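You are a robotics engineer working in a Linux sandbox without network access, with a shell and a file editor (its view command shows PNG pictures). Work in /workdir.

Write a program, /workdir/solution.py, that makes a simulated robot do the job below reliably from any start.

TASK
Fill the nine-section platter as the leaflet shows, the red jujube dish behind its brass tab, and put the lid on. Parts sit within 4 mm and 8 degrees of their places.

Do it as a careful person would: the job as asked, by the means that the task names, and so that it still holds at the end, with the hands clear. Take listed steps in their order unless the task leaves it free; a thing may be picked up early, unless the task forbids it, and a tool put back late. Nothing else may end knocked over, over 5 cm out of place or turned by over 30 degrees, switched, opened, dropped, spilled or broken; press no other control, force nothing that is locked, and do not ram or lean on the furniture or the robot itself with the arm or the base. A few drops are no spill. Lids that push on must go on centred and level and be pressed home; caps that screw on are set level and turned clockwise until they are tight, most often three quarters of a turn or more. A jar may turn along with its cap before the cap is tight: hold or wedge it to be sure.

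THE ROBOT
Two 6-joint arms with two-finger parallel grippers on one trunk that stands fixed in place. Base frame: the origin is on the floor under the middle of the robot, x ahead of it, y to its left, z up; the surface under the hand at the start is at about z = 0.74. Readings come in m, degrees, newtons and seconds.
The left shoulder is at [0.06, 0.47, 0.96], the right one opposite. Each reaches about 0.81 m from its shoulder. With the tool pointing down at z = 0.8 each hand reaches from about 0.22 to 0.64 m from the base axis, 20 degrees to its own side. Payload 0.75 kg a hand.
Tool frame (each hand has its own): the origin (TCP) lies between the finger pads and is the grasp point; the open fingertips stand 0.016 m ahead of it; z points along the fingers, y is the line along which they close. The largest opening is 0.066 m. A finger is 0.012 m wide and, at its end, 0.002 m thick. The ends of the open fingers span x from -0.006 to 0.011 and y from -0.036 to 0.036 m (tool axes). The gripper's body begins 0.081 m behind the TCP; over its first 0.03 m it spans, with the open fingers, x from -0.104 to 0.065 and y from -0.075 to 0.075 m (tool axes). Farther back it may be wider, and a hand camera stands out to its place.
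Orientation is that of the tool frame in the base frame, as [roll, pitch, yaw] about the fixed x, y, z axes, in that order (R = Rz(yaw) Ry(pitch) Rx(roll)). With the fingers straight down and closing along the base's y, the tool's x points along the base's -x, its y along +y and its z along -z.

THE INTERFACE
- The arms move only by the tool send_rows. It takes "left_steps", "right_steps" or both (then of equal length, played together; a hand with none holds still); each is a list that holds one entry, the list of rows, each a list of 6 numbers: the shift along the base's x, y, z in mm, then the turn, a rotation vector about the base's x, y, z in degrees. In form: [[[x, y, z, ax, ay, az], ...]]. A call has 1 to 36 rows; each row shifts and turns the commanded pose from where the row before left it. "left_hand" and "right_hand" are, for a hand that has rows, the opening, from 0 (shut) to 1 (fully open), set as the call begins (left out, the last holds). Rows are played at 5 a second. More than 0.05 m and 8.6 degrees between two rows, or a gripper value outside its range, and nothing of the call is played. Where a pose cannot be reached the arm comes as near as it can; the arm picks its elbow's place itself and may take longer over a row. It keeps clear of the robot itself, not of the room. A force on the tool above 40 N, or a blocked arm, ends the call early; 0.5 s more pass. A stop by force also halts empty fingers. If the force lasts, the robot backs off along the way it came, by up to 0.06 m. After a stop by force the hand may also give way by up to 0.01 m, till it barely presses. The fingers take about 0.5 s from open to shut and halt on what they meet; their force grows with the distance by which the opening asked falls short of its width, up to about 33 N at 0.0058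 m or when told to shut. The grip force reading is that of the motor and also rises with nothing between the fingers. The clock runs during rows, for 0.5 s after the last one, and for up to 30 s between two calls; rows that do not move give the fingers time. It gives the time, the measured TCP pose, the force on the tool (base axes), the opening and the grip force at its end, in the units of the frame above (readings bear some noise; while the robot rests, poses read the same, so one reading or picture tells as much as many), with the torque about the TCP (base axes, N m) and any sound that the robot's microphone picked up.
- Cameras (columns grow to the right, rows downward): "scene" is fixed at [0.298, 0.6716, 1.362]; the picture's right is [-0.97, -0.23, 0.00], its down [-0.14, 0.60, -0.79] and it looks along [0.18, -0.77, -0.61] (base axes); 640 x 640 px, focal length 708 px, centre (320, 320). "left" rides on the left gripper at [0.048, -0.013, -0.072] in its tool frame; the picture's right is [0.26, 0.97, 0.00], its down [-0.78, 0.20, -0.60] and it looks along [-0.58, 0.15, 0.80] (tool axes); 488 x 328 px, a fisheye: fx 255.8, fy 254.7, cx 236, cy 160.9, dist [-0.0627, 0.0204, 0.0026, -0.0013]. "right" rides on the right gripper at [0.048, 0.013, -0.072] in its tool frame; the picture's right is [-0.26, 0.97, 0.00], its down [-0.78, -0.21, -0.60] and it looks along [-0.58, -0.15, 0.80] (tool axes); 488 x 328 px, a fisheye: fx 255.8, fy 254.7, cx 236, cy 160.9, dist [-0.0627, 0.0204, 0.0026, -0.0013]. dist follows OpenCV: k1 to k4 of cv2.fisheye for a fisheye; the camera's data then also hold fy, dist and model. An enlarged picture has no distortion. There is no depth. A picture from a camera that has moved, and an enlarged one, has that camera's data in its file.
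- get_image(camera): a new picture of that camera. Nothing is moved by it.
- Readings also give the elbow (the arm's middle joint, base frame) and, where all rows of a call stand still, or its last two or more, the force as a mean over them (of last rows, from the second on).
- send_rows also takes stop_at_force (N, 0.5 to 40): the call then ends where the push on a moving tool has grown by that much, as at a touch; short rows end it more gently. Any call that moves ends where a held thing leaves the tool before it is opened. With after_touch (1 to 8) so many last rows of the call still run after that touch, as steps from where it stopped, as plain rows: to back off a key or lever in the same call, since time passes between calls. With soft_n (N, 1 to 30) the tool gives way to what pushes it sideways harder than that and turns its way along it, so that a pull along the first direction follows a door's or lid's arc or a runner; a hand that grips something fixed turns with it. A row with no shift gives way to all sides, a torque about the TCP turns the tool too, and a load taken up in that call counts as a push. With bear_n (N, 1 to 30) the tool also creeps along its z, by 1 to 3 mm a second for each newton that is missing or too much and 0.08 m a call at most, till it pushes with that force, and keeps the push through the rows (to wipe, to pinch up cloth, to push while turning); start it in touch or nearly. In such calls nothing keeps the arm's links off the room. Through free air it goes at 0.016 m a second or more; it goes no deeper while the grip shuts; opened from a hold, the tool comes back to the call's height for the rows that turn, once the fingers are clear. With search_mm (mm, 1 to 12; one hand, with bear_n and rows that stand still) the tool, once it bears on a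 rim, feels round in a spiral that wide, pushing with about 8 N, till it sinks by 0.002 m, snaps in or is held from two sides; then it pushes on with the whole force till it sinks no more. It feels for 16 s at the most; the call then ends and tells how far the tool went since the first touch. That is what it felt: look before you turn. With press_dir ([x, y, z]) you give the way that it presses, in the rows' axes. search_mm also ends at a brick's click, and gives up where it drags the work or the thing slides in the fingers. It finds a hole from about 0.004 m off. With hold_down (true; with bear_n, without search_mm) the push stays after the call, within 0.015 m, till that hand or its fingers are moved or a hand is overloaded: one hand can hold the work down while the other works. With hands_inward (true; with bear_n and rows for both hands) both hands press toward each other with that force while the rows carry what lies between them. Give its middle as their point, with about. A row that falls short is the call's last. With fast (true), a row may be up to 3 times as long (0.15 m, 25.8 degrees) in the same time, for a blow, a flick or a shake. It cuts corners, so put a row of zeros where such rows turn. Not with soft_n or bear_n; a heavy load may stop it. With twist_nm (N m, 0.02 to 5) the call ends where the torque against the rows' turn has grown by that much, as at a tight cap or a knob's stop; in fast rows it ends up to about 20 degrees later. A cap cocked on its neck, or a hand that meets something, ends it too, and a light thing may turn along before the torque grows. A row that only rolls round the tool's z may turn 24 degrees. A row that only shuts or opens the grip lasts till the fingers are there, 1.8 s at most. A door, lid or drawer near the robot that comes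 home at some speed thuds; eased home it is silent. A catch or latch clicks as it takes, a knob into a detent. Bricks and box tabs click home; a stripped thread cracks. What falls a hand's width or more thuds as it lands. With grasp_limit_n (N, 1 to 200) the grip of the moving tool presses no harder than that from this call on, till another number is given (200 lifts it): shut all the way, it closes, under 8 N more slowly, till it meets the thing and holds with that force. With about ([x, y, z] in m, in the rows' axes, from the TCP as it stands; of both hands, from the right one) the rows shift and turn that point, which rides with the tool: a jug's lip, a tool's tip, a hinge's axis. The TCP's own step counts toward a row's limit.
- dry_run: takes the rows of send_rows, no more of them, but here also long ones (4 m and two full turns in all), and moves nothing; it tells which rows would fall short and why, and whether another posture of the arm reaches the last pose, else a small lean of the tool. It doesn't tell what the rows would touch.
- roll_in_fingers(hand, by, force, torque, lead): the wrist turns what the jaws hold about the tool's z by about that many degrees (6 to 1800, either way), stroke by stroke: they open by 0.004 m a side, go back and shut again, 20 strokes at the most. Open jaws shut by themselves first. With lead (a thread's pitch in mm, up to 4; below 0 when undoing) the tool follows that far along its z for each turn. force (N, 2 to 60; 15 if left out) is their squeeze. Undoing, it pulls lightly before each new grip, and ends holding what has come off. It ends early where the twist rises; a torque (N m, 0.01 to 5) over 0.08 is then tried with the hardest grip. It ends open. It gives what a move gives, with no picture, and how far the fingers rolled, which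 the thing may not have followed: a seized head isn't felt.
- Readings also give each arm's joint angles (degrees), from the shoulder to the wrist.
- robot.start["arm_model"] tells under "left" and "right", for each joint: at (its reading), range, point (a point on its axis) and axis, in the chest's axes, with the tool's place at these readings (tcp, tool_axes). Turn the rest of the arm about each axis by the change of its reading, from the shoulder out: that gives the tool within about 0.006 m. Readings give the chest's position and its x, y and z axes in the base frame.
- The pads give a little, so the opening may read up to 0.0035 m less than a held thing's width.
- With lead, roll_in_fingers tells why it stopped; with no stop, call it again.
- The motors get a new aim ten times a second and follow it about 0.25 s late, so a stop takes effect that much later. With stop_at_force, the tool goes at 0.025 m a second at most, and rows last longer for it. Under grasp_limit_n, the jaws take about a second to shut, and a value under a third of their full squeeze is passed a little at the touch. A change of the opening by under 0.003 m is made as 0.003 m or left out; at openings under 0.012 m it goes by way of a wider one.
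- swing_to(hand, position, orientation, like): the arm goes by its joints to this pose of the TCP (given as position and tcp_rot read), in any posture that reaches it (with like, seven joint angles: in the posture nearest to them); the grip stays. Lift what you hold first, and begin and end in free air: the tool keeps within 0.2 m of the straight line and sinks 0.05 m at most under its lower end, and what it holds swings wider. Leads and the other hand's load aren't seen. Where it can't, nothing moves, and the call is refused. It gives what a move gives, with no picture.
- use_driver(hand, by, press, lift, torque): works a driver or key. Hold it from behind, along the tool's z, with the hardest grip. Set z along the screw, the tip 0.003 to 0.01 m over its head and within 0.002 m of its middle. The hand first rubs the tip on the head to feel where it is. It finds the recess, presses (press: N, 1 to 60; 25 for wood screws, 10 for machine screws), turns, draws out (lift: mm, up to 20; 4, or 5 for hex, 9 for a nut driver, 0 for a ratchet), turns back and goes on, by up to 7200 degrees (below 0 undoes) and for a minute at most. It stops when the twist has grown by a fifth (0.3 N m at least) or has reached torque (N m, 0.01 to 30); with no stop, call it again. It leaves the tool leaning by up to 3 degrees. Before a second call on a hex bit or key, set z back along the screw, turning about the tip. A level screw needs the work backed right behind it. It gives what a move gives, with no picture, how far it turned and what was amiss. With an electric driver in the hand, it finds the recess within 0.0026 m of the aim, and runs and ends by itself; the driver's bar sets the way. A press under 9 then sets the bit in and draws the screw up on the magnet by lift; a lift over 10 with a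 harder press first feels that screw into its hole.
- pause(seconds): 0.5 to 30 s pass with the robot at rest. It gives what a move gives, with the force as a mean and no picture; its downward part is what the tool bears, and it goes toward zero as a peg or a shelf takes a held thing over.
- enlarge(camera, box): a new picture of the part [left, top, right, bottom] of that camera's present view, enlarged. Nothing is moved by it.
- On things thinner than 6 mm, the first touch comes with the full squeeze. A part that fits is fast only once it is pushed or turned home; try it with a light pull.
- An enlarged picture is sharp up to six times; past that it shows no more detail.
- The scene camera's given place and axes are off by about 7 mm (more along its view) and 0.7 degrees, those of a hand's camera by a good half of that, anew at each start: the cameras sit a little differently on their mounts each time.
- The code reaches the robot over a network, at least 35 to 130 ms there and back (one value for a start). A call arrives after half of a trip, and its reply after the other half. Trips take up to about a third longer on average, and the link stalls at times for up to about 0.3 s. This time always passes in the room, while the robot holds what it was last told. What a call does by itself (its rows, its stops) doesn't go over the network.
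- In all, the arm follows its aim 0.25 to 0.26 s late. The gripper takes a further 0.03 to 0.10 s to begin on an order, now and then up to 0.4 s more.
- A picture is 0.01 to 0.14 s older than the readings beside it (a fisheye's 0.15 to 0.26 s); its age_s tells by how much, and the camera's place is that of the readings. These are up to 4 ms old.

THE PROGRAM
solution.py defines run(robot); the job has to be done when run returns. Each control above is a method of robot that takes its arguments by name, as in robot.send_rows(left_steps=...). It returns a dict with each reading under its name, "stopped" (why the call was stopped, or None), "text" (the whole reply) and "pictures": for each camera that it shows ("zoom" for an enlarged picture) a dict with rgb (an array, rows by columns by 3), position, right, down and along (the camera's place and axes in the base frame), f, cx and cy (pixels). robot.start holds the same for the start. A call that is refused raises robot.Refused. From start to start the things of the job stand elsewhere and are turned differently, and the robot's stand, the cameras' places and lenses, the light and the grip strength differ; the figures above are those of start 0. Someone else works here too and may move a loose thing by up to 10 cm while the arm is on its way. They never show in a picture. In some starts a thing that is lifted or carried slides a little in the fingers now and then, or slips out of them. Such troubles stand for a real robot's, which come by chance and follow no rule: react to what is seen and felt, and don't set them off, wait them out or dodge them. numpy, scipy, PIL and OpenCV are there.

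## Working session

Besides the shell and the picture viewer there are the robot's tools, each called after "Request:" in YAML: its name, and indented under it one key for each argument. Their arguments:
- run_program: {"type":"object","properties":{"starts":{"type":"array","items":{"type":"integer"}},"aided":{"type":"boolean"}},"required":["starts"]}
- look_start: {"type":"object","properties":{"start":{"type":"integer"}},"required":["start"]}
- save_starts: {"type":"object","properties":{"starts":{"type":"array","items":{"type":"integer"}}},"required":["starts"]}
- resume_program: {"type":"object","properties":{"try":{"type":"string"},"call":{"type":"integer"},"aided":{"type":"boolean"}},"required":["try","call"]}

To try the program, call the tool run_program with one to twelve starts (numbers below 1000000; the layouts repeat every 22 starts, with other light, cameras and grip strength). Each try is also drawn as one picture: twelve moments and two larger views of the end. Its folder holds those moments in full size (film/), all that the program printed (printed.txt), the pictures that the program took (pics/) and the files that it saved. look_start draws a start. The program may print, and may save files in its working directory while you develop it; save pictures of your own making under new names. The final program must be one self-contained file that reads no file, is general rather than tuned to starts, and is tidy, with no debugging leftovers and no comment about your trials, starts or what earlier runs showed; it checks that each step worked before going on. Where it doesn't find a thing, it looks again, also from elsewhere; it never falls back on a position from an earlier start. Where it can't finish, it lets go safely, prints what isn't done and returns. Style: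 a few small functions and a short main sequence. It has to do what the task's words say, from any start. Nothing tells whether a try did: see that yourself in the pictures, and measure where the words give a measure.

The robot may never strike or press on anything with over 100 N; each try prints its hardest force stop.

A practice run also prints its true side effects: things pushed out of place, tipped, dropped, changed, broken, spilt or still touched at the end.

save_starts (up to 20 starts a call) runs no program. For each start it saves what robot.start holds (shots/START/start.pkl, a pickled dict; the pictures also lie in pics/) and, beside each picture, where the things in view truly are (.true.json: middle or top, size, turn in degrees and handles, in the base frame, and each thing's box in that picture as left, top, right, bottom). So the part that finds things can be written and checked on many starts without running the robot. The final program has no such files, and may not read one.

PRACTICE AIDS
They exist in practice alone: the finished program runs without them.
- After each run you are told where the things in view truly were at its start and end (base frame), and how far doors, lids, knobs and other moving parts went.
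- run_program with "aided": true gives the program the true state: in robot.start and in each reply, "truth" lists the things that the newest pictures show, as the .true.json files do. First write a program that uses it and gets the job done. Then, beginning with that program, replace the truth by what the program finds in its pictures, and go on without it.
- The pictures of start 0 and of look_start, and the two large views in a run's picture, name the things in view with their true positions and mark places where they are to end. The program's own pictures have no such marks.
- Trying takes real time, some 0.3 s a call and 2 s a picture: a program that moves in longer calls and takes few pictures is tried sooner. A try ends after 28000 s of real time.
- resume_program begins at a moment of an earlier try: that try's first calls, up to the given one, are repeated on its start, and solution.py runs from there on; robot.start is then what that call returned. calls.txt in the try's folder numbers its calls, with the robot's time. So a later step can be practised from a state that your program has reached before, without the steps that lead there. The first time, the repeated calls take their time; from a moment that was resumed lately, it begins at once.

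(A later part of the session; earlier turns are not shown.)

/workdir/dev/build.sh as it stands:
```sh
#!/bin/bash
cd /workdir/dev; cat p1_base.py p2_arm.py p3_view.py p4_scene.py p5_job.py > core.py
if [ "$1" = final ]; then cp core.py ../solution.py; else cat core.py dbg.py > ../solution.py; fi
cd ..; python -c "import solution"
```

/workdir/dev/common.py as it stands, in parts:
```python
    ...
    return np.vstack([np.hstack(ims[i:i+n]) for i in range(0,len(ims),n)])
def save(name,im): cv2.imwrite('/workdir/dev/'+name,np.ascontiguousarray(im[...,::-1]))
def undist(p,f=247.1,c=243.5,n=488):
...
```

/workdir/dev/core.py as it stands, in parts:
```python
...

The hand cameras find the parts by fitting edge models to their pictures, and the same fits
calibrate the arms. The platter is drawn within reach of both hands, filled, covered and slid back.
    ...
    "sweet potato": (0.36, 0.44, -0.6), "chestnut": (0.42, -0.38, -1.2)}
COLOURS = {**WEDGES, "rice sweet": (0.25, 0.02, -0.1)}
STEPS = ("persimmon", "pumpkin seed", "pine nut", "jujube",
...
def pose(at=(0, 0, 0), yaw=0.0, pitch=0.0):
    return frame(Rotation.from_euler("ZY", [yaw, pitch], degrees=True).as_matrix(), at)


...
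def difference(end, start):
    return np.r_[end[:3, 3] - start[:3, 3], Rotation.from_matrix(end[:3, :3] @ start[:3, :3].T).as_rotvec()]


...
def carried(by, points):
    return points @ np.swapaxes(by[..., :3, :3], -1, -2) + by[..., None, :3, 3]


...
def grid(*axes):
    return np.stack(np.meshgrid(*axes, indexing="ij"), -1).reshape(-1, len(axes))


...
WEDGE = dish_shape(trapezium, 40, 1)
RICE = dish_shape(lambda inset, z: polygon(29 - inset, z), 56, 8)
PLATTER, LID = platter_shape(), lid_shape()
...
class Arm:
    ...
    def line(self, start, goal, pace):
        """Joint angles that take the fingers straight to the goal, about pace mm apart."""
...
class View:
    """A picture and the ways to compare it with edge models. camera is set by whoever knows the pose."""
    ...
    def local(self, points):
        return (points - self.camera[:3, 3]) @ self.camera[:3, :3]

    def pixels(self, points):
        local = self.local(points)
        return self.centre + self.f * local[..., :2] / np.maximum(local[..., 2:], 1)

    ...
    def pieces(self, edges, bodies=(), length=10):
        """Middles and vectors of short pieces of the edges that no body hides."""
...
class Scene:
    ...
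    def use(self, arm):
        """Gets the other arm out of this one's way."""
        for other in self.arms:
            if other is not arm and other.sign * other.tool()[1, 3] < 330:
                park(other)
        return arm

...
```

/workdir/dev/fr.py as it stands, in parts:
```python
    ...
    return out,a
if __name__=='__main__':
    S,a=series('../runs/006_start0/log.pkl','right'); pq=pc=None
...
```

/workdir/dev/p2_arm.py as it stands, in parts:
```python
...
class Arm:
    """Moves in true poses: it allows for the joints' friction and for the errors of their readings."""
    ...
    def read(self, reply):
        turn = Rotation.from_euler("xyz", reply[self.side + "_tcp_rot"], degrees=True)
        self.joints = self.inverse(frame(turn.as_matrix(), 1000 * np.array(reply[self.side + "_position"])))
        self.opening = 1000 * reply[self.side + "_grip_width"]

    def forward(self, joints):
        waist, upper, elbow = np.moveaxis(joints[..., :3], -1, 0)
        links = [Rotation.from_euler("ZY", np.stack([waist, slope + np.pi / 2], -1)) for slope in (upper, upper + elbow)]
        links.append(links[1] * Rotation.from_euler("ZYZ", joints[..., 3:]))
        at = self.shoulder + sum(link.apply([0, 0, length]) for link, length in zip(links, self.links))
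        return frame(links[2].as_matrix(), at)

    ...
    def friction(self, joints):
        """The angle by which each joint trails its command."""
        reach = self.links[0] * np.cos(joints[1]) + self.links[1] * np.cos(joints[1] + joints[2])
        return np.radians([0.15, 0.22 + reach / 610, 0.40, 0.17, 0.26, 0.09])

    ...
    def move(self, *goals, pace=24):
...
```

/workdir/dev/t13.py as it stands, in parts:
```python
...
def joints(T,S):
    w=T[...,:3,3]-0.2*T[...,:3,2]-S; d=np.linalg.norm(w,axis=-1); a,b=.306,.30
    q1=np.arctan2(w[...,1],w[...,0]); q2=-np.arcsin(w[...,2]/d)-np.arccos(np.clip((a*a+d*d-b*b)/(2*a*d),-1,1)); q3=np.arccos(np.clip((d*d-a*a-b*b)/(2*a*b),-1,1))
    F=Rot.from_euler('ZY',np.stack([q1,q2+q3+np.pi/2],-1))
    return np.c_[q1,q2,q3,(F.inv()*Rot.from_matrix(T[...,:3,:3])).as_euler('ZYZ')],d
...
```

```bash
cd /workdir/runs/006_start0; awk -F'[][ ]' '($2>=200&&$2<=209)||($2>=246&&$2<=262)||($2>=432&&$2<=440)||($2>=538&&$2<=544)||$2>=632' log.txt | cut -c1-260; cat > /workdir/dev/show.py <<'E'
import sys,pickle
sys.path.insert(0,'/workdir/dev')
from core import *
import common
def shape_of(n): return {'platter':PLATTER,'lid':LID,'rice sweet':RICE}.get(n,WEDGE)
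def show(run,ids,n=3,scale=1.0,marks=True):
    start,calls,shots=pickle.load(open(f'/workdir/runs/{run}/log.pkl','rb')); P=[c[2]['pictures']['zoom'] for c in calls if c[0]=='enlarge']; sh={s[0]:s for s in shots}; ims=[]
    for i in ids:
        v=View(P[i]); im=cv2.resize((255*(P[i]['rgb']/255.)**0.7).astype(np.uint8),None,fx=scale,fy=scale,interpolation=cv2.INTER_CUBIC)
        if i in sh and marks:
            v.camera=sh[i][1]; B=[(shape_of(t[0]),t[1]) for t in sh[i][2]]
            for nm,T,ok in sh[i][2]:
                X,d=v.pieces(carried(T,shape_of(nm).edges),B,8); k=v.local(X)[:,2]>5
                for a,b in zip(v.pixels(X[k]-d[k]*.2),v.pixels(X[k]+d[k]*.2)):
                    cv2.line(im,tuple((((a+.5)*scale-.5)*16).astype(int).tolist()),tuple((((b+.5)*scale-.5)*16).astype(int).tolist()),(0,255,255) if ok else (255,0,255),1,cv2.LINE_AA,4)
        cv2.putText(im,str(i),(5,int(480*scale)),0,.6,(255,255,0),2); ims.append(im)
    common.save('a.png',common.grid(ims,n))
if __name__=='__main__': show(sys.argv[1],[int(x) for x in sys.argv[2].split(',')],int(sys.argv[3]) if len(sys.argv)>3 else 3,float(sys.argv[4]) if len(sys.argv)>4 else 1.0,len(sys.argv)<6)
E
cd /workdir/dev; python show.py 006_start0 2,4,61,62,102,147
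```

```text
[200 p48]   move right miss [-0.8  1.6 -0.1  0.2  0.2  0. ] F [0.8 1.8 0.4] w58.2
[201 p48]   move right miss [-0.1 -0.6 -1.4  0.2  0.1 -0.1] F [ 1.9  4.9 -1.9] w58.2
[202 p48]   move right miss [ 0.6 -0.3  1.1 -0.4 -0.2  0.3] F [ 0.2 -0.1 -3.2] w58.2
[203 p49] look right plat:0.99/209 !pers:1.00/45 pump:0.98/98 pine:0.98/108 | plat err[-6.5  3.3 -0.1]0 pine err[-5.7  2.6  0.3]0
[204 p49]   move right miss [ 0.3 -0.2  1.7  0.1  0.1 -0. ] F [0.6 0.9 6.2] w58.2
[205 p50] look right plat:0.99/201 !pers:0.88/41 pump:0.98/100 pine:0.99/107 | plat err[-6.7  3.4 -0.1]0 pine err[-5.5  2.6  0.4]0 TILT1
[206 p50]   hand 1 w66.0 0.1
[207 p50]   move right miss [ 2.3  0.3 -2.6 -0.2  0.1 -0.2] F [-0.2 -1.1 -2.3] w66.0
[208 p51] look right plat:0.99/287 pine:0.99/103 pers:1.00/55 pump:1.00/95 | plat err[-6.6  3.5 -0.1]0 pine err[-5.4  2.   0.9]0
[208 p51] PLACED pine nut [ 0.5 -2.   1.6 -2.2 -1.1  0.2]
[208 p51] PLAN jujube left at [518.5 162.4 746.4] turn 90 lean 10 seat
[209 p51]   move right miss [-0.5  0.8  4.8  0.3 -1.7  0. ] F [2.5 1.  0.7] w66.0
[246 p59] look left plat:0.95/281 !pine:1.00/18 !pers:0.93/15 pump:1.00/25 juju:0.98/109 | plat err[-6.2  2.   0. ]0 juju err[-5.6  1.9 -0.1]0 TILT1
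[247 p59]   move left miss [ 1.1 -0.1  1.2 -0.1 -0.1 -0.1] F [-0.8 -0.8  0.3] w58.2
[248 p59]   move left miss [-0.7  0.4 -2.2 -0.1 -0.1 -0.2] F [ 2.6 -0.8  0.6] w58.2
[249 p59]   move left miss [ 0.4 -1.1  2.3 -0.   0.  -0. ] F [-3.2  4.2 -0.4] w58.2
[250 p59]   move left miss [ 0.   0.3 -1.3 -0.1  0.3  0.4] F [ 0.6 -2.8  0.5] w58.2
[251 p60] look left plat:0.93/271 pine:1.00/29 !pump:1.00/28 juju:0.99/109 | plat err[-6.   1.7  0.1]0 juju err[-5.4  1.4 -0.1]1
[252 p60]   move left miss [-0.6 -0.1  1.4 -0.1 -0.2 -0.2] F [0.7 0.4 0.2] w58.2
[253 p61] look left plat:0.94/251 pine:1.00/61 !pump:1.00/28 juju:0.99/109 | plat err[-6.1  1.9  0.3]0 juju err[-5.8  1.8  0.5]-0 TILT1
[254 p61]   hand 1 w66.0 0.1
[255 p61]   move left miss [ 0.1 -2.4  0.2 -0.2  0.3 -0.3] F [ 0.2  0.5 -1.5] w66.0
[256 p62] look left plat:0.96/311 pine:1.00/64 !pers:0.95/21 juju:0.98/112 pump:1.00/32 | plat err[-5.7  1.7  0.3]0 juju err[-7.5  3.2  3.4]-0
[256 p62] PLACED jujube [-2.5  2.   3.3  1.   0.1 -0.1]
[256 p62] PLAN jujube right at [307.5 -42.3 752.4] turn -90 lean 10 seat
[257 p62]   move left miss [ 1.5  5.5  6.7 -0.1 -1.6  0.4] F [ 2.2 -1.8 -0.3] w66.0
[258 p62]   move right miss [-1.2 -1.1 -8.1 -0.4  0.6 -0.2] F [0.4 0.  0.8] w66.0
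[259 p62]   move right miss [ 0.4  0.3 -3.3 -0.7  0.5  0.3] F [-0.1  0.  -2.1] w66.0
[260 p63] look right plat:0.96/239 pine:0.99/82 !pers:1.00/28 gink:1.00/24 juju:0.98/99 !pump:0.98/49 | plat err[-6.1  2.5  0.2]-0 juju err[-7.4  1.4  2.9]-0
[261 p63]   move right miss [ 0.8  0.1  2.   0.5 -0.4  0.4] F [-0.1  0.4  2.1] w66.0
[262 p63]   move right miss [-0.   0.   1.3  0.3 -0.2 -0.2] F [-1.7 -3.6  0.6] w66.0
[432 p99]   move right miss [0.6 1.8 1.1 0.1 0.  0.2] F [ 1.8  4.3 -1.7] w58.2
[433 p99]   move right miss [ 0.4 -0.9 -1.3 -0.1  0.1 -0. ] F [ 1.1  4.8 -1.7] w58.2
[434 p99]   move right miss [ 0.6  0.8  2.   0.1  0.  -0.2] F [-0.9 -0.9 -1.6] w58.2
[435 p100] look right plat:1.00/78 !pine:0.50/16 !pers:1.00/17 !gink:1.00/24 !juju:0.81/32 ches:0.99/92 !pump:1.00/30 swee:1.00/75 | plat err[-6.4  0.9  0.8]-0 swee err[-6.3  0.7  0.9]1 TILT1
[436 p100]   move right miss [ 2.1  2.3  7.9  0.3 -0.6  0.3] F [-5.1 -7.4 10.4] w58.2
[437 p101] look right plat:1.00/85 !pers:0.00/1 !juju:0.93/14 ches:0.98/96 !pump:1.00/19 swee:1.00/76 | plat err[-6.3  1.   0.8]0 swee err[-7.2  1.2  1. ]0 TILT1
[438 p101]   hand 1 w66.0 0.1
[439 p101]   move right miss [-1.9 -3.4 -7.1 -0.9  0.8 -0. ] F [ 0.2  0.2 -2.1] w66.0
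[440 p102] look right plat:0.97/103 !pine:0.77/13 !pers:1.00/33 !gink:1.00/30 !juju:0.96/24 ches:1.00/86 !pump:1.00/35 swee:0.90/98 | plat err[-5.9  1.1  0.9]0 swee err[-6.7  1.5  1.8]-2
[440 p102] PLACED sweet potato [-1.3 -0.1  1.4 -2.6 -0.6 -2.5]
[440 p102] PLAN ginkgo left at [431.5 142.4 747.5] turn -90 lean 10 seat
[538 p126]   move right miss [-0.5 -0.1 -2.4 -0.1  0.2 -0.2] F [1.2 1.7 0.7] w66.0
[539 p126]   move right miss [ 0.2 -1.9 -1.8 -0.4 -0.1  0.1] F [ 2.   7.3 -0.9] w66.0
[540 p126]   move right miss [ 1.4  3.9  4.6  0.8 -0.2 -0.1] F [-1.2  0.2 -1.7] w66.0
[541 p126]   move right miss [-1.5 -3.7 -3.6 -0.8  0.2  0.1] F [0.4 1.7 1.2] w66.0
[542 p126]   hand 0 w58.2 33.3
[543 p126]   move right miss [-0.5  1.  -3.4  0.   0.1  0.1] F [ 0.1  0.1 -2.9] w58.2
[544 p127] look right blac:0.97/106 | blac err[-5.7  2.   2.4]0
[544 p127] PICKED black bean grip [-0.4 -4.4 -3.5 -1.   0.4  0.4]
[632 p145]   move left miss [ 0.2 -0.2  0.8 -0.3 -0.2  0.1] F [ 4.1 -6.4 -1.8] w57.2
[633 p145]   move left miss [ 0.4  1.3  1.6 -0.1  0.2 -0.1] F [-3.2  3.5 -0.9] w57.2
[634 p145]   move left miss [ 0.7 -1.7  3.3 -0.4 -0.4 -0.2] F [-2.3  3.9 -0.6] w57.2
[635 p146] look left plat:1.00/17 lid:1.00/70 pine:1.00/32 !pers:0.00/1 gink:1.00/50 juju:1.00/91 ches:0.88/57 !pump:0.00/1 !swee:0.83/42 blac:0.99/69 rice:0.95/105 | plat err[-6.4  4.  -0.3]2 rice err[-6.1  2.1  1. ]-0 TILT2
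[636 p146]   move left miss [-1.3  2.5 -2.2  0.3  0.4  0. ] F [-2.7  3.5 -0.6] w57.2
[637 p146]   move left miss [ 2.1 -2.6  2.8 -0.3 -0.4  0. ] F [-2.2  5.1 -1.5] w57.2
[638 p146]   move left miss [ 0.2 -1.4  0.3 -0.2  0.   0.1] F [ 2.1 -4.6 -2. ] w57.2
[639 p146]   move left miss [ 1.5  2.3 -2.1  0.5 -0.  -0.1] F [ 2.  -5.2 -2.2] w57.2
[640 p147] look left !plat:0.00/1 lid:0.97/72 !pine:0.00/1 !pers:1.00/14 gink:1.00/39 juju:1.00/52 ches:0.91/68 !pump:1.00/31 swee:0.87/52 blac:1.00/43 rice:1.00/84 | rice err[-5.7  1.5  0.9]0
[640 p147] EXC Traceback (most recent call last):
<run_path>.Trouble: the platter is not where it was
```

View /workdir/dev/a.png

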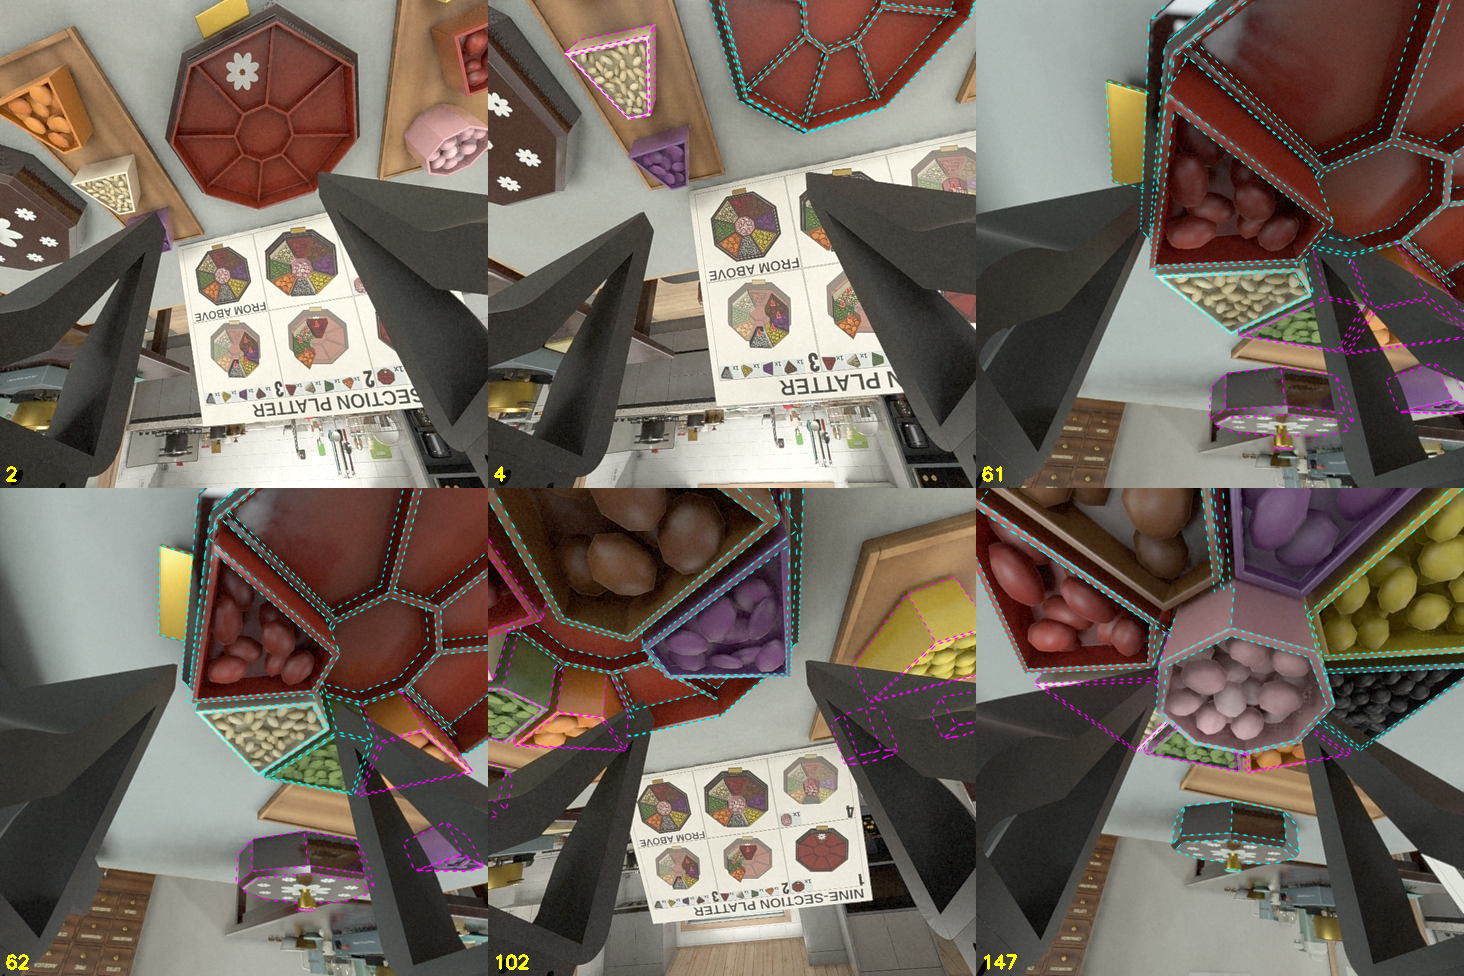

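```bash
cd /workdir/dev; sed -i '/self.joints = self.inverse(told @ inv(self.mount))/d' p2_arm.py; ./build.sh; cat core.py - > ../solution.py <<'E'
import pickle
def run(robot):
    arms=[Arm(robot,s) for s in('right','left')]; rng=np.random.default_rng(0); log=[]
    def send(rows):
        r=robot.send_rows(**{a.side+'_steps':[x] for a,x in zip(arms,rows)})
        for a in arms: a.read(r)
        log.append((k,r['clock'],[a.aim.copy() for a in arms],[a.joints.copy() for a in arms],[r[a.side+'_joint angles'] for a in arms],len(rows[0])))
    for k,(p,yaw,lean) in enumerate([((440,230,860),0,0),((590,290,860),20,10)]):
        for a in arms: a.move(pose((p[0],p[1]*a.sign,p[2]),yaw*a.sign,180-lean))
        q0=[a.aim.copy() for a in arms]; target=np.zeros(6)
        for i in range(36):
            band=arms[0].friction(arms[0].joints); size=np.radians(rng.choice([.15,.3,.6,2.5]))
            d=size*rng.uniform(.5,1.5,6)*np.where(rng.random(6)<.5+np.clip(-target*8,-.45,.45),1,-1); target=target+d
            n=1 if size<.02 else 4; rows=[]
            for a,q in zip(arms,q0):
                aims=[q+target-d+d*j/n+band*np.sign(d) for j in range(n+1)]; rr=[]
                for x in aims: rr.append((difference(a.forward(x),a.forward(a.aim))*np.repeat([1,180/np.pi],3)).tolist()); a.aim=x
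                rows.append(rr+[[0]*6])
            send(rows)
            if i%3==0:
                for _ in range(3): send([[[0]*6]]*2)
    pickle.dump(log,open('log.pkl','wb'))
E
```

```text
(no output)
```

Request:
run_program:
  starts: [1,2,3]

```text
start 1: the program ran to its end; ended at 165 s after 148 calls; force stops 0; side effects: none; picture: runs/007_start1/film.png
truly, at the start (base frame, m): eight-sided platter middle [0.533, -0.035, 0.757], turned -95.0 degrees; jujube dish middle [0.525, 0.16, 0.767], turned -87.0 degrees; pine nut dish middle [0.525, -0.23, 0.767], turned -94.0 degrees; pumpkin seed dish middle [0.431, 0.27, 0.767], turned -88.0 degrees; persimmon dish middle [0.431, -0.23, 0.767], turned -87.0 degrees; black bean dish middle [0.619, 0.27, 0.767], turned -94.0 degrees; ginkgo dish middle [0.431, 0.16, 0.767], turned -88.0 degrees; sweet potato dish middle [0.619, -0.23, 0.767], turned -87.0 degrees; chestnut dish middle [0.525, 0.27, 0.767], turned -94.0 degrees; rice sweet dish middle [0.619, 0.16, 0.775], turned -88.0 degrees; platter lid middle [0.528, -0.412, 0.779], turned -87.0 degrees; slim dish tray middle [0.525, -0.23, 0.745], turned -90.0 degrees; wide dish tray middle [0.525, 0.215, 0.745], turned -90.0 degrees
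truly, at the end (base frame, m): eight-sided platter middle [0.533, -0.035, 0.757], turned -95.0 degrees; jujube dish middle [0.525, 0.16, 0.767], turned -87.0 degrees; pine nut dish middle [0.525, -0.23, 0.767], turned -94.0 degrees; pumpkin seed dish middle [0.429, 0.24, 0.767], turned -85.0 degrees; persimmon dish middle [0.431, -0.23, 0.767], turned -87.0 degrees; black bean dish middle [0.619, 0.27, 0.767], turned -94.0 degrees; ginkgo dish middle [0.431, 0.16, 0.767], turned -88.0 degrees; sweet potato dish middle [0.619, -0.23, 0.767], turned -87.0 degrees; chestnut dish middle [0.525, 0.27, 0.767], turned -94.0 degrees; rice sweet dish middle [0.619, 0.16, 0.775], turned -88.0 degrees; platter lid middle [0.528, -0.412, 0.779], turned -87.0 degrees; slim dish tray middle [0.525, -0.23, 0.745], turned -90.0 degrees; wide dish tray middle [0.525, 0.215, 0.745], turned -90.0 degrees; nine-section platter leaflet middle [0.814, -0.068, 0.873], turned -87.0 degrees

start 2: the program ran to its end; ended at 164 s after 148 calls; force stops 0; side effects: none; picture: runs/007_start2/film.png
truly, at the start (base frame, m): eight-sided platter middle [0.523, -0.088, 0.757], turned -90.0 degrees; jujube dish middle [0.516, 0.105, 0.767], turned -89.0 degrees; pine nut dish middle [0.51, -0.273, 0.767], turned -93.0 degrees; pumpkin seed dish middle [0.426, 0.219, 0.767], turned -90.0 degrees; persimmon dish middle [0.416, -0.274, 0.767], turned -86.0 degrees; black bean dish middle [0.614, 0.212, 0.767], turned -96.0 degrees; ginkgo dish middle [0.422, 0.109, 0.767], turned -90.0 degrees; sweet potato dish middle [0.604, -0.271, 0.767], turned -86.0 degrees; chestnut dish middle [0.52, 0.215, 0.767], turned -96.0 degrees; rice sweet dish middle [0.61, 0.102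, 0.775], turned -90.0 degrees; platter lid middle [0.516, -0.467, 0.779], turned -92.0 degrees; wide dish tray middle [0.518, 0.16, 0.745], turned -92.0 degrees; slim dish tray middle [0.51, -0.273, 0.745], turned -89.0 degrees
truly, at the end (base frame, m): eight-sided platter middle [0.523, -0.088, 0.757], turned -90.0 degrees; jujube dish middle [0.516, 0.105, 0.767], turned -89.0 degrees; pine nut dish middle [0.51, -0.273, 0.767], turned -93.0 degrees; pumpkin seed dish middle [0.426, 0.219, 0.767], turned -90.0 degrees; persimmon dish middle [0.416, -0.274, 0.767], turned -86.0 degrees; black bean dish middle [0.614, 0.212, 0.767], turned -96.0 degrees; ginkgo dish middle [0.422, 0.109, 0.767], turned -90.0 degrees; sweet potato dish middle [0.604, -0.271, 0.767], turned -86.0 degrees; chestnut dish middle [0.52, 0.215, 0.767], turned -96.0 degrees; rice sweet dish middle [0.61, 0.102, 0.775], turned -90.0 degrees; platter lid middle [0.516, -0.467, 0.779], turned -92.0 degrees; slim dish tray middle [0.51, -0.273, 0.745], turned -89.0 degrees; wide dish tray middle [0.518, 0.16, 0.745], turned -92.0 degrees; nine-section platter leaflet middle [0.824, -0.128, 0.873], turned -90.0 degrees

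start 3: the program ran to its end; ended at 163 s after 148 calls; force stops 0; side effects: none; picture: runs/007_start3/film.png
truly, at the start (base frame, m): eight-sided platter middle [0.531, -0.037, 0.757], turned -86.0 degrees; jujube dish middle [0.525, 0.16, 0.767], turned -87.0 degrees; pine nut dish middle [0.535, -0.242, 0.767], turned -92.0 degrees; pumpkin seed dish middle [0.431, 0.27, 0.767], turned -88.0 degrees; persimmon dish middle [0.441, -0.246, 0.767], turned -85.0 degrees; black bean dish middle [0.636, 0.278, 0.767], turned -50.0 degrees; ginkgo dish middle [0.431, 0.16, 0.767], turned -88.0 degrees; sweet potato dish middle [0.613, -0.222, 0.767], turned 82.0 degrees; chestnut dish middle [0.525, 0.27, 0.767], turned -94.0 degrees; rice sweet dish middle [0.619, 0.16, 0.775], turned -88.0 degrees; platter lid middle [0.52, -0.425, 0.779], turned -90.0 degrees; slim dish tray middle [0.535, -0.242, 0.745], turned -88.0 degrees; wide dish tray middle [0.525, 0.215, 0.745], turned -90.0 degrees
truly, at the end (base frame, m): eight-sided platter middle [0.531, -0.037, 0.757], turned -86.0 degrees; jujube dish middle [0.525, 0.16, 0.767], turned -87.0 degrees; pine nut dish middle [0.535, -0.242, 0.767], turned -92.0 degrees; pumpkin seed dish middle [0.431, 0.27, 0.767], turned -88.0 degrees; persimmon dish middle [0.441, -0.246, 0.767], turned -85.0 degrees; black bean dish middle [0.636, 0.278, 0.767], turned -50.0 degrees; ginkgo dish middle [0.431, 0.16, 0.767], turned -88.0 degrees; sweet potato dish middle [0.613, -0.222, 0.767], turned 82.0 degrees; chestnut dish middle [0.525, 0.27, 0.767], turned -94.0 degrees; rice sweet dish middle [0.619, 0.16, 0.775], turned -88.0 degrees; platter lid middle [0.52, -0.425, 0.779], turned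 -90.0 degrees; slim dish tray middle [0.535, -0.242, 0.745], turned -88.0 degrees; wide dish tray middle [0.525, 0.215, 0.745], turned -90.0 degrees; nine-section platter leaflet middle [0.806, -0.063, 0.873], turned -93.0 degrees
```

```bash
cd /workdir/dev; cat > t20.py <<'E'
from fr import *
import matplotlib; matplotlib.use('Agg')
E
python -c "import matplotlib" 2>&1 | tail -1; cat > t20.py <<'E'
from fr import *
for st in (1,2,3):
    log=pickle.load(open(f'../runs/007_start{st}/log.pkl','rb'))
    for arm in (0,1):
      for k in (0,1):
        L=[l for l in log if l[0]==k]; aim=np.degrees([l[2][arm] for l in L]); q=np.degrees([l[3][arm] for l in L]); n=np.array([l[5] for l in L]); jr=np.array([l[4][arm] for l in L])[:,[0,1,3,4,5,6]]
        e=aim-q; mv=np.where(n>2)[0][1:]; s=np.sign(aim[mv]-aim[mv-1]); out=[]
        # direction of the intended step
        tg=[];
        for j in range(6):
            A=np.c_[s[:,j],np.ones(len(mv)),q[mv,j]-q[mv,j].mean()]; x=np.linalg.lstsq(A,e[mv,j],rcond=None)[0]; r=e[mv,j]-A@x
            big=n[mv]>4; w=[i for i in mv if i+3<len(n) and n[i+1]==2]; sw=np.sign(aim[w,j]-aim[np.array(w)-1,j])
            out.append(f'{x[0]:.2f}±{r.std():.2f} big{(r*s[:,j])[big].mean():+.2f} cr{((q[np.array(w)+1,j]-q[w,j])*sw).mean():+.2f},{((q[np.array(w)+3,j]-q[w,j])*sw).mean():+.2f}')
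        print(st,arm,k,' | '.join(out))
        if st==1 and arm==0:
            sg=np.sign(np.sum(np.diff(q,axis=0)*np.diff(jr,axis=0),0)); print('   pose-vs-joint reading sd',(q-sg*jr).std(0))
log=pickle.load(open(f'../runs/007_start2/log.pkl','rb')); L=[l for l in log if l[0]==1]
aim=np.degrees([l[2][0] for l in L]); q=np.degrees([l[3][0] for l in L])
for i in range(1,34): print(L[i][5],(aim[i]-aim[i-1])[:3],(q[i]-q[i-1])[:3],(aim[i]-q[i])[:3],L[i][4][0][:4])
E
python t20.py
```

```text
ModuleNotFoundError: No module named 'matplotlib'Traceback (most recent call last):
  File "/workdir/dev/t20.py", line 12, in <module>
    big=n[mv]>4; w=[i for i in mv if i+3<len(n) and n[i+1]==2]; sw=np.sign(aim[w,j]-aim[np.array(w)-1,j])
                                                                                    ~~~^^^^^^^^^^^^^^^^^
IndexError: arrays used as indices must be of integer (or boolean) type
```

```bash
cd /workdir/dev; sed -i 's/n\[i+1\]==2/n[i+1]==1/' t20.py; python t20.py
```

```text
1 0 0 0.16±0.10 big+0.00 cr+0.03,+0.06 | 1.11±0.16 big+0.08 cr+0.03,+0.06 | 0.34±0.18 big+0.05 cr+0.03,+0.08 | 0.18±0.12 big+0.02 cr+0.07,+0.05 | 0.18±0.15 big-0.00 cr+0.01,+0.02 | 0.14±0.17 big+0.04 cr+0.05,+0.02
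   pose-vs-joint reading sd [0.04 0.04 0.05 0.05 0.05 0.05]
1 0 1 0.17±0.08 big+0.03 cr+0.01,+0.02 | 1.26±0.16 big+0.04 cr+0.02,+0.06 | 0.33±0.33 big+0.05 cr+0.06,+0.11 | 0.15±0.14 big+0.01 cr+0.03,+0.03 | 0.20±0.26 big-0.05 cr+0.01,+0.04 | 0.12±0.19 big+0.03 cr+0.01,+0.01
   pose-vs-joint reading sd [0.04 0.04 0.07 0.04 0.06 0.05]
1 1 0 0.14±0.08 big-0.03 cr+0.01,+0.02 | 1.15±0.21 big+0.06 cr+0.02,+0.06 | 0.35±0.23 big-0.02 cr+0.03,+0.06 | 0.14±0.14 big-0.02 cr+0.01,+0.01 | 0.22±0.21 big+0.06 cr+0.01,+0.04 | 0.19±0.15 big+0.07 cr+0.02,+0.01
1 1 1 0.14±0.07 big+0.00 cr+0.02,+0.04 | 1.28±0.20 big+0.12 cr+0.04,+0.07 | 0.29±0.33 big+0.11 cr+0.01,+0.09 | 0.14±0.13 big+0.03 cr+0.02,+0.03 | 0.24±0.20 big+0.03 cr+0.03,+0.03 | 0.15±0.19 big+0.05 cr+0.03,+0.07
2 0 0 0.18±0.09 big+0.02 cr+0.01,+0.03 | 1.03±0.14 big+0.08 cr+0.00,+0.04 | 0.32±0.19 big+0.10 cr+0.05,+0.07 | 0.13±0.16 big+0.01 cr+0.02,+0.02 | 0.27±0.17 big+0.03 cr+0.02,+0.06 | 0.08±0.18 big-0.05 cr-0.02,+0.00
2 0 1 0.16±0.10 big+0.00 cr+0.03,+0.04 | 1.26±0.17 big+0.06 cr+0.03,+0.09 | 0.20±0.32 big+0.13 cr+0.03,+0.09 | 0.16±0.15 big-0.03 cr+0.04,+0.03 | 0.19±0.24 big+0.05 cr+0.01,+0.00 | 0.12±0.14 big-0.01 cr+0.04,+0.04
2 1 0 0.18±0.09 big+0.01 cr+0.01,+0.03 | 1.06±0.11 big-0.03 cr+0.04,+0.08 | 0.42±0.15 big+0.03 cr+0.04,+0.07 | 0.17±0.18 big+0.04 cr+0.01,-0.00 | 0.20±0.16 big+0.07 cr+0.02,+0.05 | 0.14±0.17 big-0.01 cr-0.01,-0.03
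2 1 1 0.18±0.08 big-0.02 cr+0.02,+0.03 | 1.25±0.13 big+0.03 cr+0.02,+0.04 | 0.31±0.28 big+0.08 cr+0.03,+0.04 | 0.15±0.14 big-0.02 cr+0.02,+0.02 | 0.22±0.23 big+0.05 cr+0.01,-0.03 | 0.17±0.15 big+0.06 cr-0.01,+0.01
3 0 0 0.12±0.08 big-0.03 cr+0.01,+0.01 | 1.08±0.12 big+0.03 cr+0.02,+0.06 | 0.40±0.15 big+0.03 cr+0.03,+0.13 | 0.12±0.15 big+0.06 cr+0.00,+0.02 | 0.18±0.16 big+0.03 cr+0.03,+0.08 | 0.12±0.14 big-0.03 cr-0.02,-0.03
3 0 1 0.14±0.07 big-0.00 cr+0.02,+0.03 | 1.23±0.12 big+0.07 cr+0.03,+0.07 | 0.26±0.32 big+0.03 cr+0.03,+0.07 | 0.14±0.17 big+0.05 cr+0.01,+0.01 | 0.12±0.26 big+0.02 cr-0.01,-0.00 | 0.16±0.15 big-0.01 cr+0.04,+0.03
3 1 0 0.14±0.09 big+0.02 cr+0.01,+0.03 | 1.11±0.16 big+0.09 cr+0.03,+0.07 | 0.38±0.12 big-0.01 cr+0.03,+0.11 | 0.14±0.14 big-0.00 cr+0.02,+0.06 | 0.18±0.18 big-0.01 cr-0.01,+0.09 | 0.17±0.18 big+0.01 cr+0.01,+0.02
3 1 1 0.17±0.07 big-0.02 cr+0.01,+0.02 | 1.35±0.20 big+0.12 cr+0.02,+0.09 | 0.31±0.28 big+0.09 cr+0.06,+0.06 | 0.18±0.15 big+0.03 cr+0.02,+0.01 | 0.19±0.32 big+0.12 cr+0.05,+0.04 | 0.15±0.14 big+0.04 cr+0.00,-0.01
1 [0. 0. 0.] [ 0.01  0.03 -0.05] [ 0.06  0.72 -1.8 ] [21.5, 42.2, 0.0, 64.4]
1 [0. 0. 0.] [ 0.01  0.02 -0.06] [ 0.05  0.7  -1.74] [21.5, 42.2, 0.0, 64.4]
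1 [0. 0. 0.] [ 0.01  0.02 -0.06] [ 0.05  0.68 -1.68] [21.5, 42.2, 0.0, 64.3]
3 [-0.98  0.78  1.46] [-0.84  0.69  0.88] [-0.09  0.77 -1.1 ] [20.7, 42.9, 0.0, 65.2]
3 [ 1.09 -2.73 -1.28] [ 0.77 -0.3  -0.81] [ 0.23 -1.66 -1.57] [21.4, 42.5, 0.0, 64.5]
6 [-3.11  4.92 -2.1 ] [-2.64  2.02 -1.03] [-0.24  1.24 -2.63] [18.8, 44.6, 0.0, 63.4]
1 [0. 0. 0.] [-0.    0.01 -0.05] [-0.24  1.23 -2.59] [18.8, 44.6, 0.0, 63.3]
1 [0. 0. 0.] [-0.    0.02 -0.04] [-0.23  1.2  -2.55] [18.8, 44.6, 0.0, 63.3]
1 [0. 0. 0.] [-0.02  0.03 -0.07] [-0.22  1.18 -2.47] [18.8, 44.7, 0.0, 63.3]
3 [-0.83 -3.06 -0.46] [-0.97 -0.21 -1.19] [-0.07 -1.67 -1.74] [17.8, 44.5, 0.0, 62.0]
3 [ 0.47 -0.11  1.02] [ 0.36 -0.36  0.79] [ 0.04 -1.43 -1.52] [18.1, 44.1, 0.0, 62.8]
3 [ 0.17 -0.12  0.18] [ 0.12 -0.11  0.27] [ 0.09 -1.44 -1.6 ] [18.3, 44.0, 0.0, 63.1]
1 [0. 0. 0.] [ 0.01  0.   -0.02] [ 0.08 -1.44 -1.58] [18.3, 44.0, 0.0, 63.1]
1 [0. 0. 0.] [ 0.01 -0.02  0.02] [ 0.07 -1.42 -1.6 ] [18.3, 43.9, 0.0, 63.1]
1 [0. 0. 0.] [ 0.   -0.01 -0.01] [ 0.07 -1.41 -1.59] [18.3, 43.9, 0.0, 63.2]
6 [1.74 5.4  3.42] [1.64 2.88 2.93] [ 0.16  1.12 -1.11] [19.9, 46.8, 0.0, 66.1]
6 [ 2.27 -4.22 -2.63] [ 2.48 -1.33 -1.97] [-0.05 -1.77 -1.76] [22.4, 45.5, 0.0, 64.1]
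3 [ 0.19 -0.19  0.97] [ 0.16 -0.08  0.04] [-0.02 -1.88 -0.83] [22.6, 45.4, 0.0, 64.2]
1 [0. 0. 0.] [ 0.   -0.1   0.17] [-0.02 -1.78 -1.  ] [22.6, 45.3, 0.0, 64.2]
1 [0. 0. 0.] [ 0.   -0.03  0.03] [-0.03 -1.75 -1.04] [22.6, 45.3, 0.0, 64.3]
1 [0. 0. 0.] [-0.   -0.06  0.08] [-0.02 -1.69 -1.12] [22.6, 45.3, 0.0, 64.3]
6 [ 3.57 -2.29 -3.01] [ 3.59 -2.17 -2.64] [-0.05 -1.8  -1.5 ] [26.2, 43.0, 0.0, 61.8]
3 [-0.48 -0.25  1.23] [-0.   -0.32  0.63] [-0.52 -1.73 -0.9 ] [26.2, 42.7, 0.0, 62.4]
3 [-0.73  2.91  0.69] [-0.98  0.23  1.41] [-0.27  0.95 -1.62] [25.2, 42.9, 0.0, 63.9]
1 [0. 0. 0.] [-0.07  0.05  0.06] [-0.19  0.89 -1.67] [25.1, 42.9, 0.0, 63.9]
1 [0. 0. 0.] [0.01 0.01 0.1 ] [-0.2   0.89 -1.77] [25.1, 43.0, 0.0, 64.0]
1 [0. 0. 0.] [-0.03  0.03 -0.04] [-0.17  0.86 -1.73] [25.1, 43.0, 0.0, 64.0]
3 [-0.14 -2.37  0.13] [-0.13 -0.06 -0.16] [-0.18 -1.45 -1.43] [25.0, 43.0, 0.0, 63.7]
6 [3.27 4.33 3.54] [2.99 2.01 3.38] [ 0.11  0.87 -1.27] [28.0, 45.0, 0.0, 67.1]
3 [-0.41 -2.38 -0.89] [-0.12 -0.08 -0.52] [-0.18 -1.42 -1.64] [27.8, 44.9, 0.0, 66.6]
1 [0. 0. 0.] [-0.    0.01 -0.11] [-0.18 -1.43 -1.53] [27.8, 44.9, 0.0, 66.6]
1 [0. 0. 0.] [-0.06 -0.14  0.08] [-0.13 -1.29 -1.61] [27.8, 44.9, 0.0, 66.5]
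1 [0. 0. 0.] [ 0.02 -0.02 -0.03] [-0.14 -1.27 -1.58] [27.8, 44.8, 0.0, 66.4]
```

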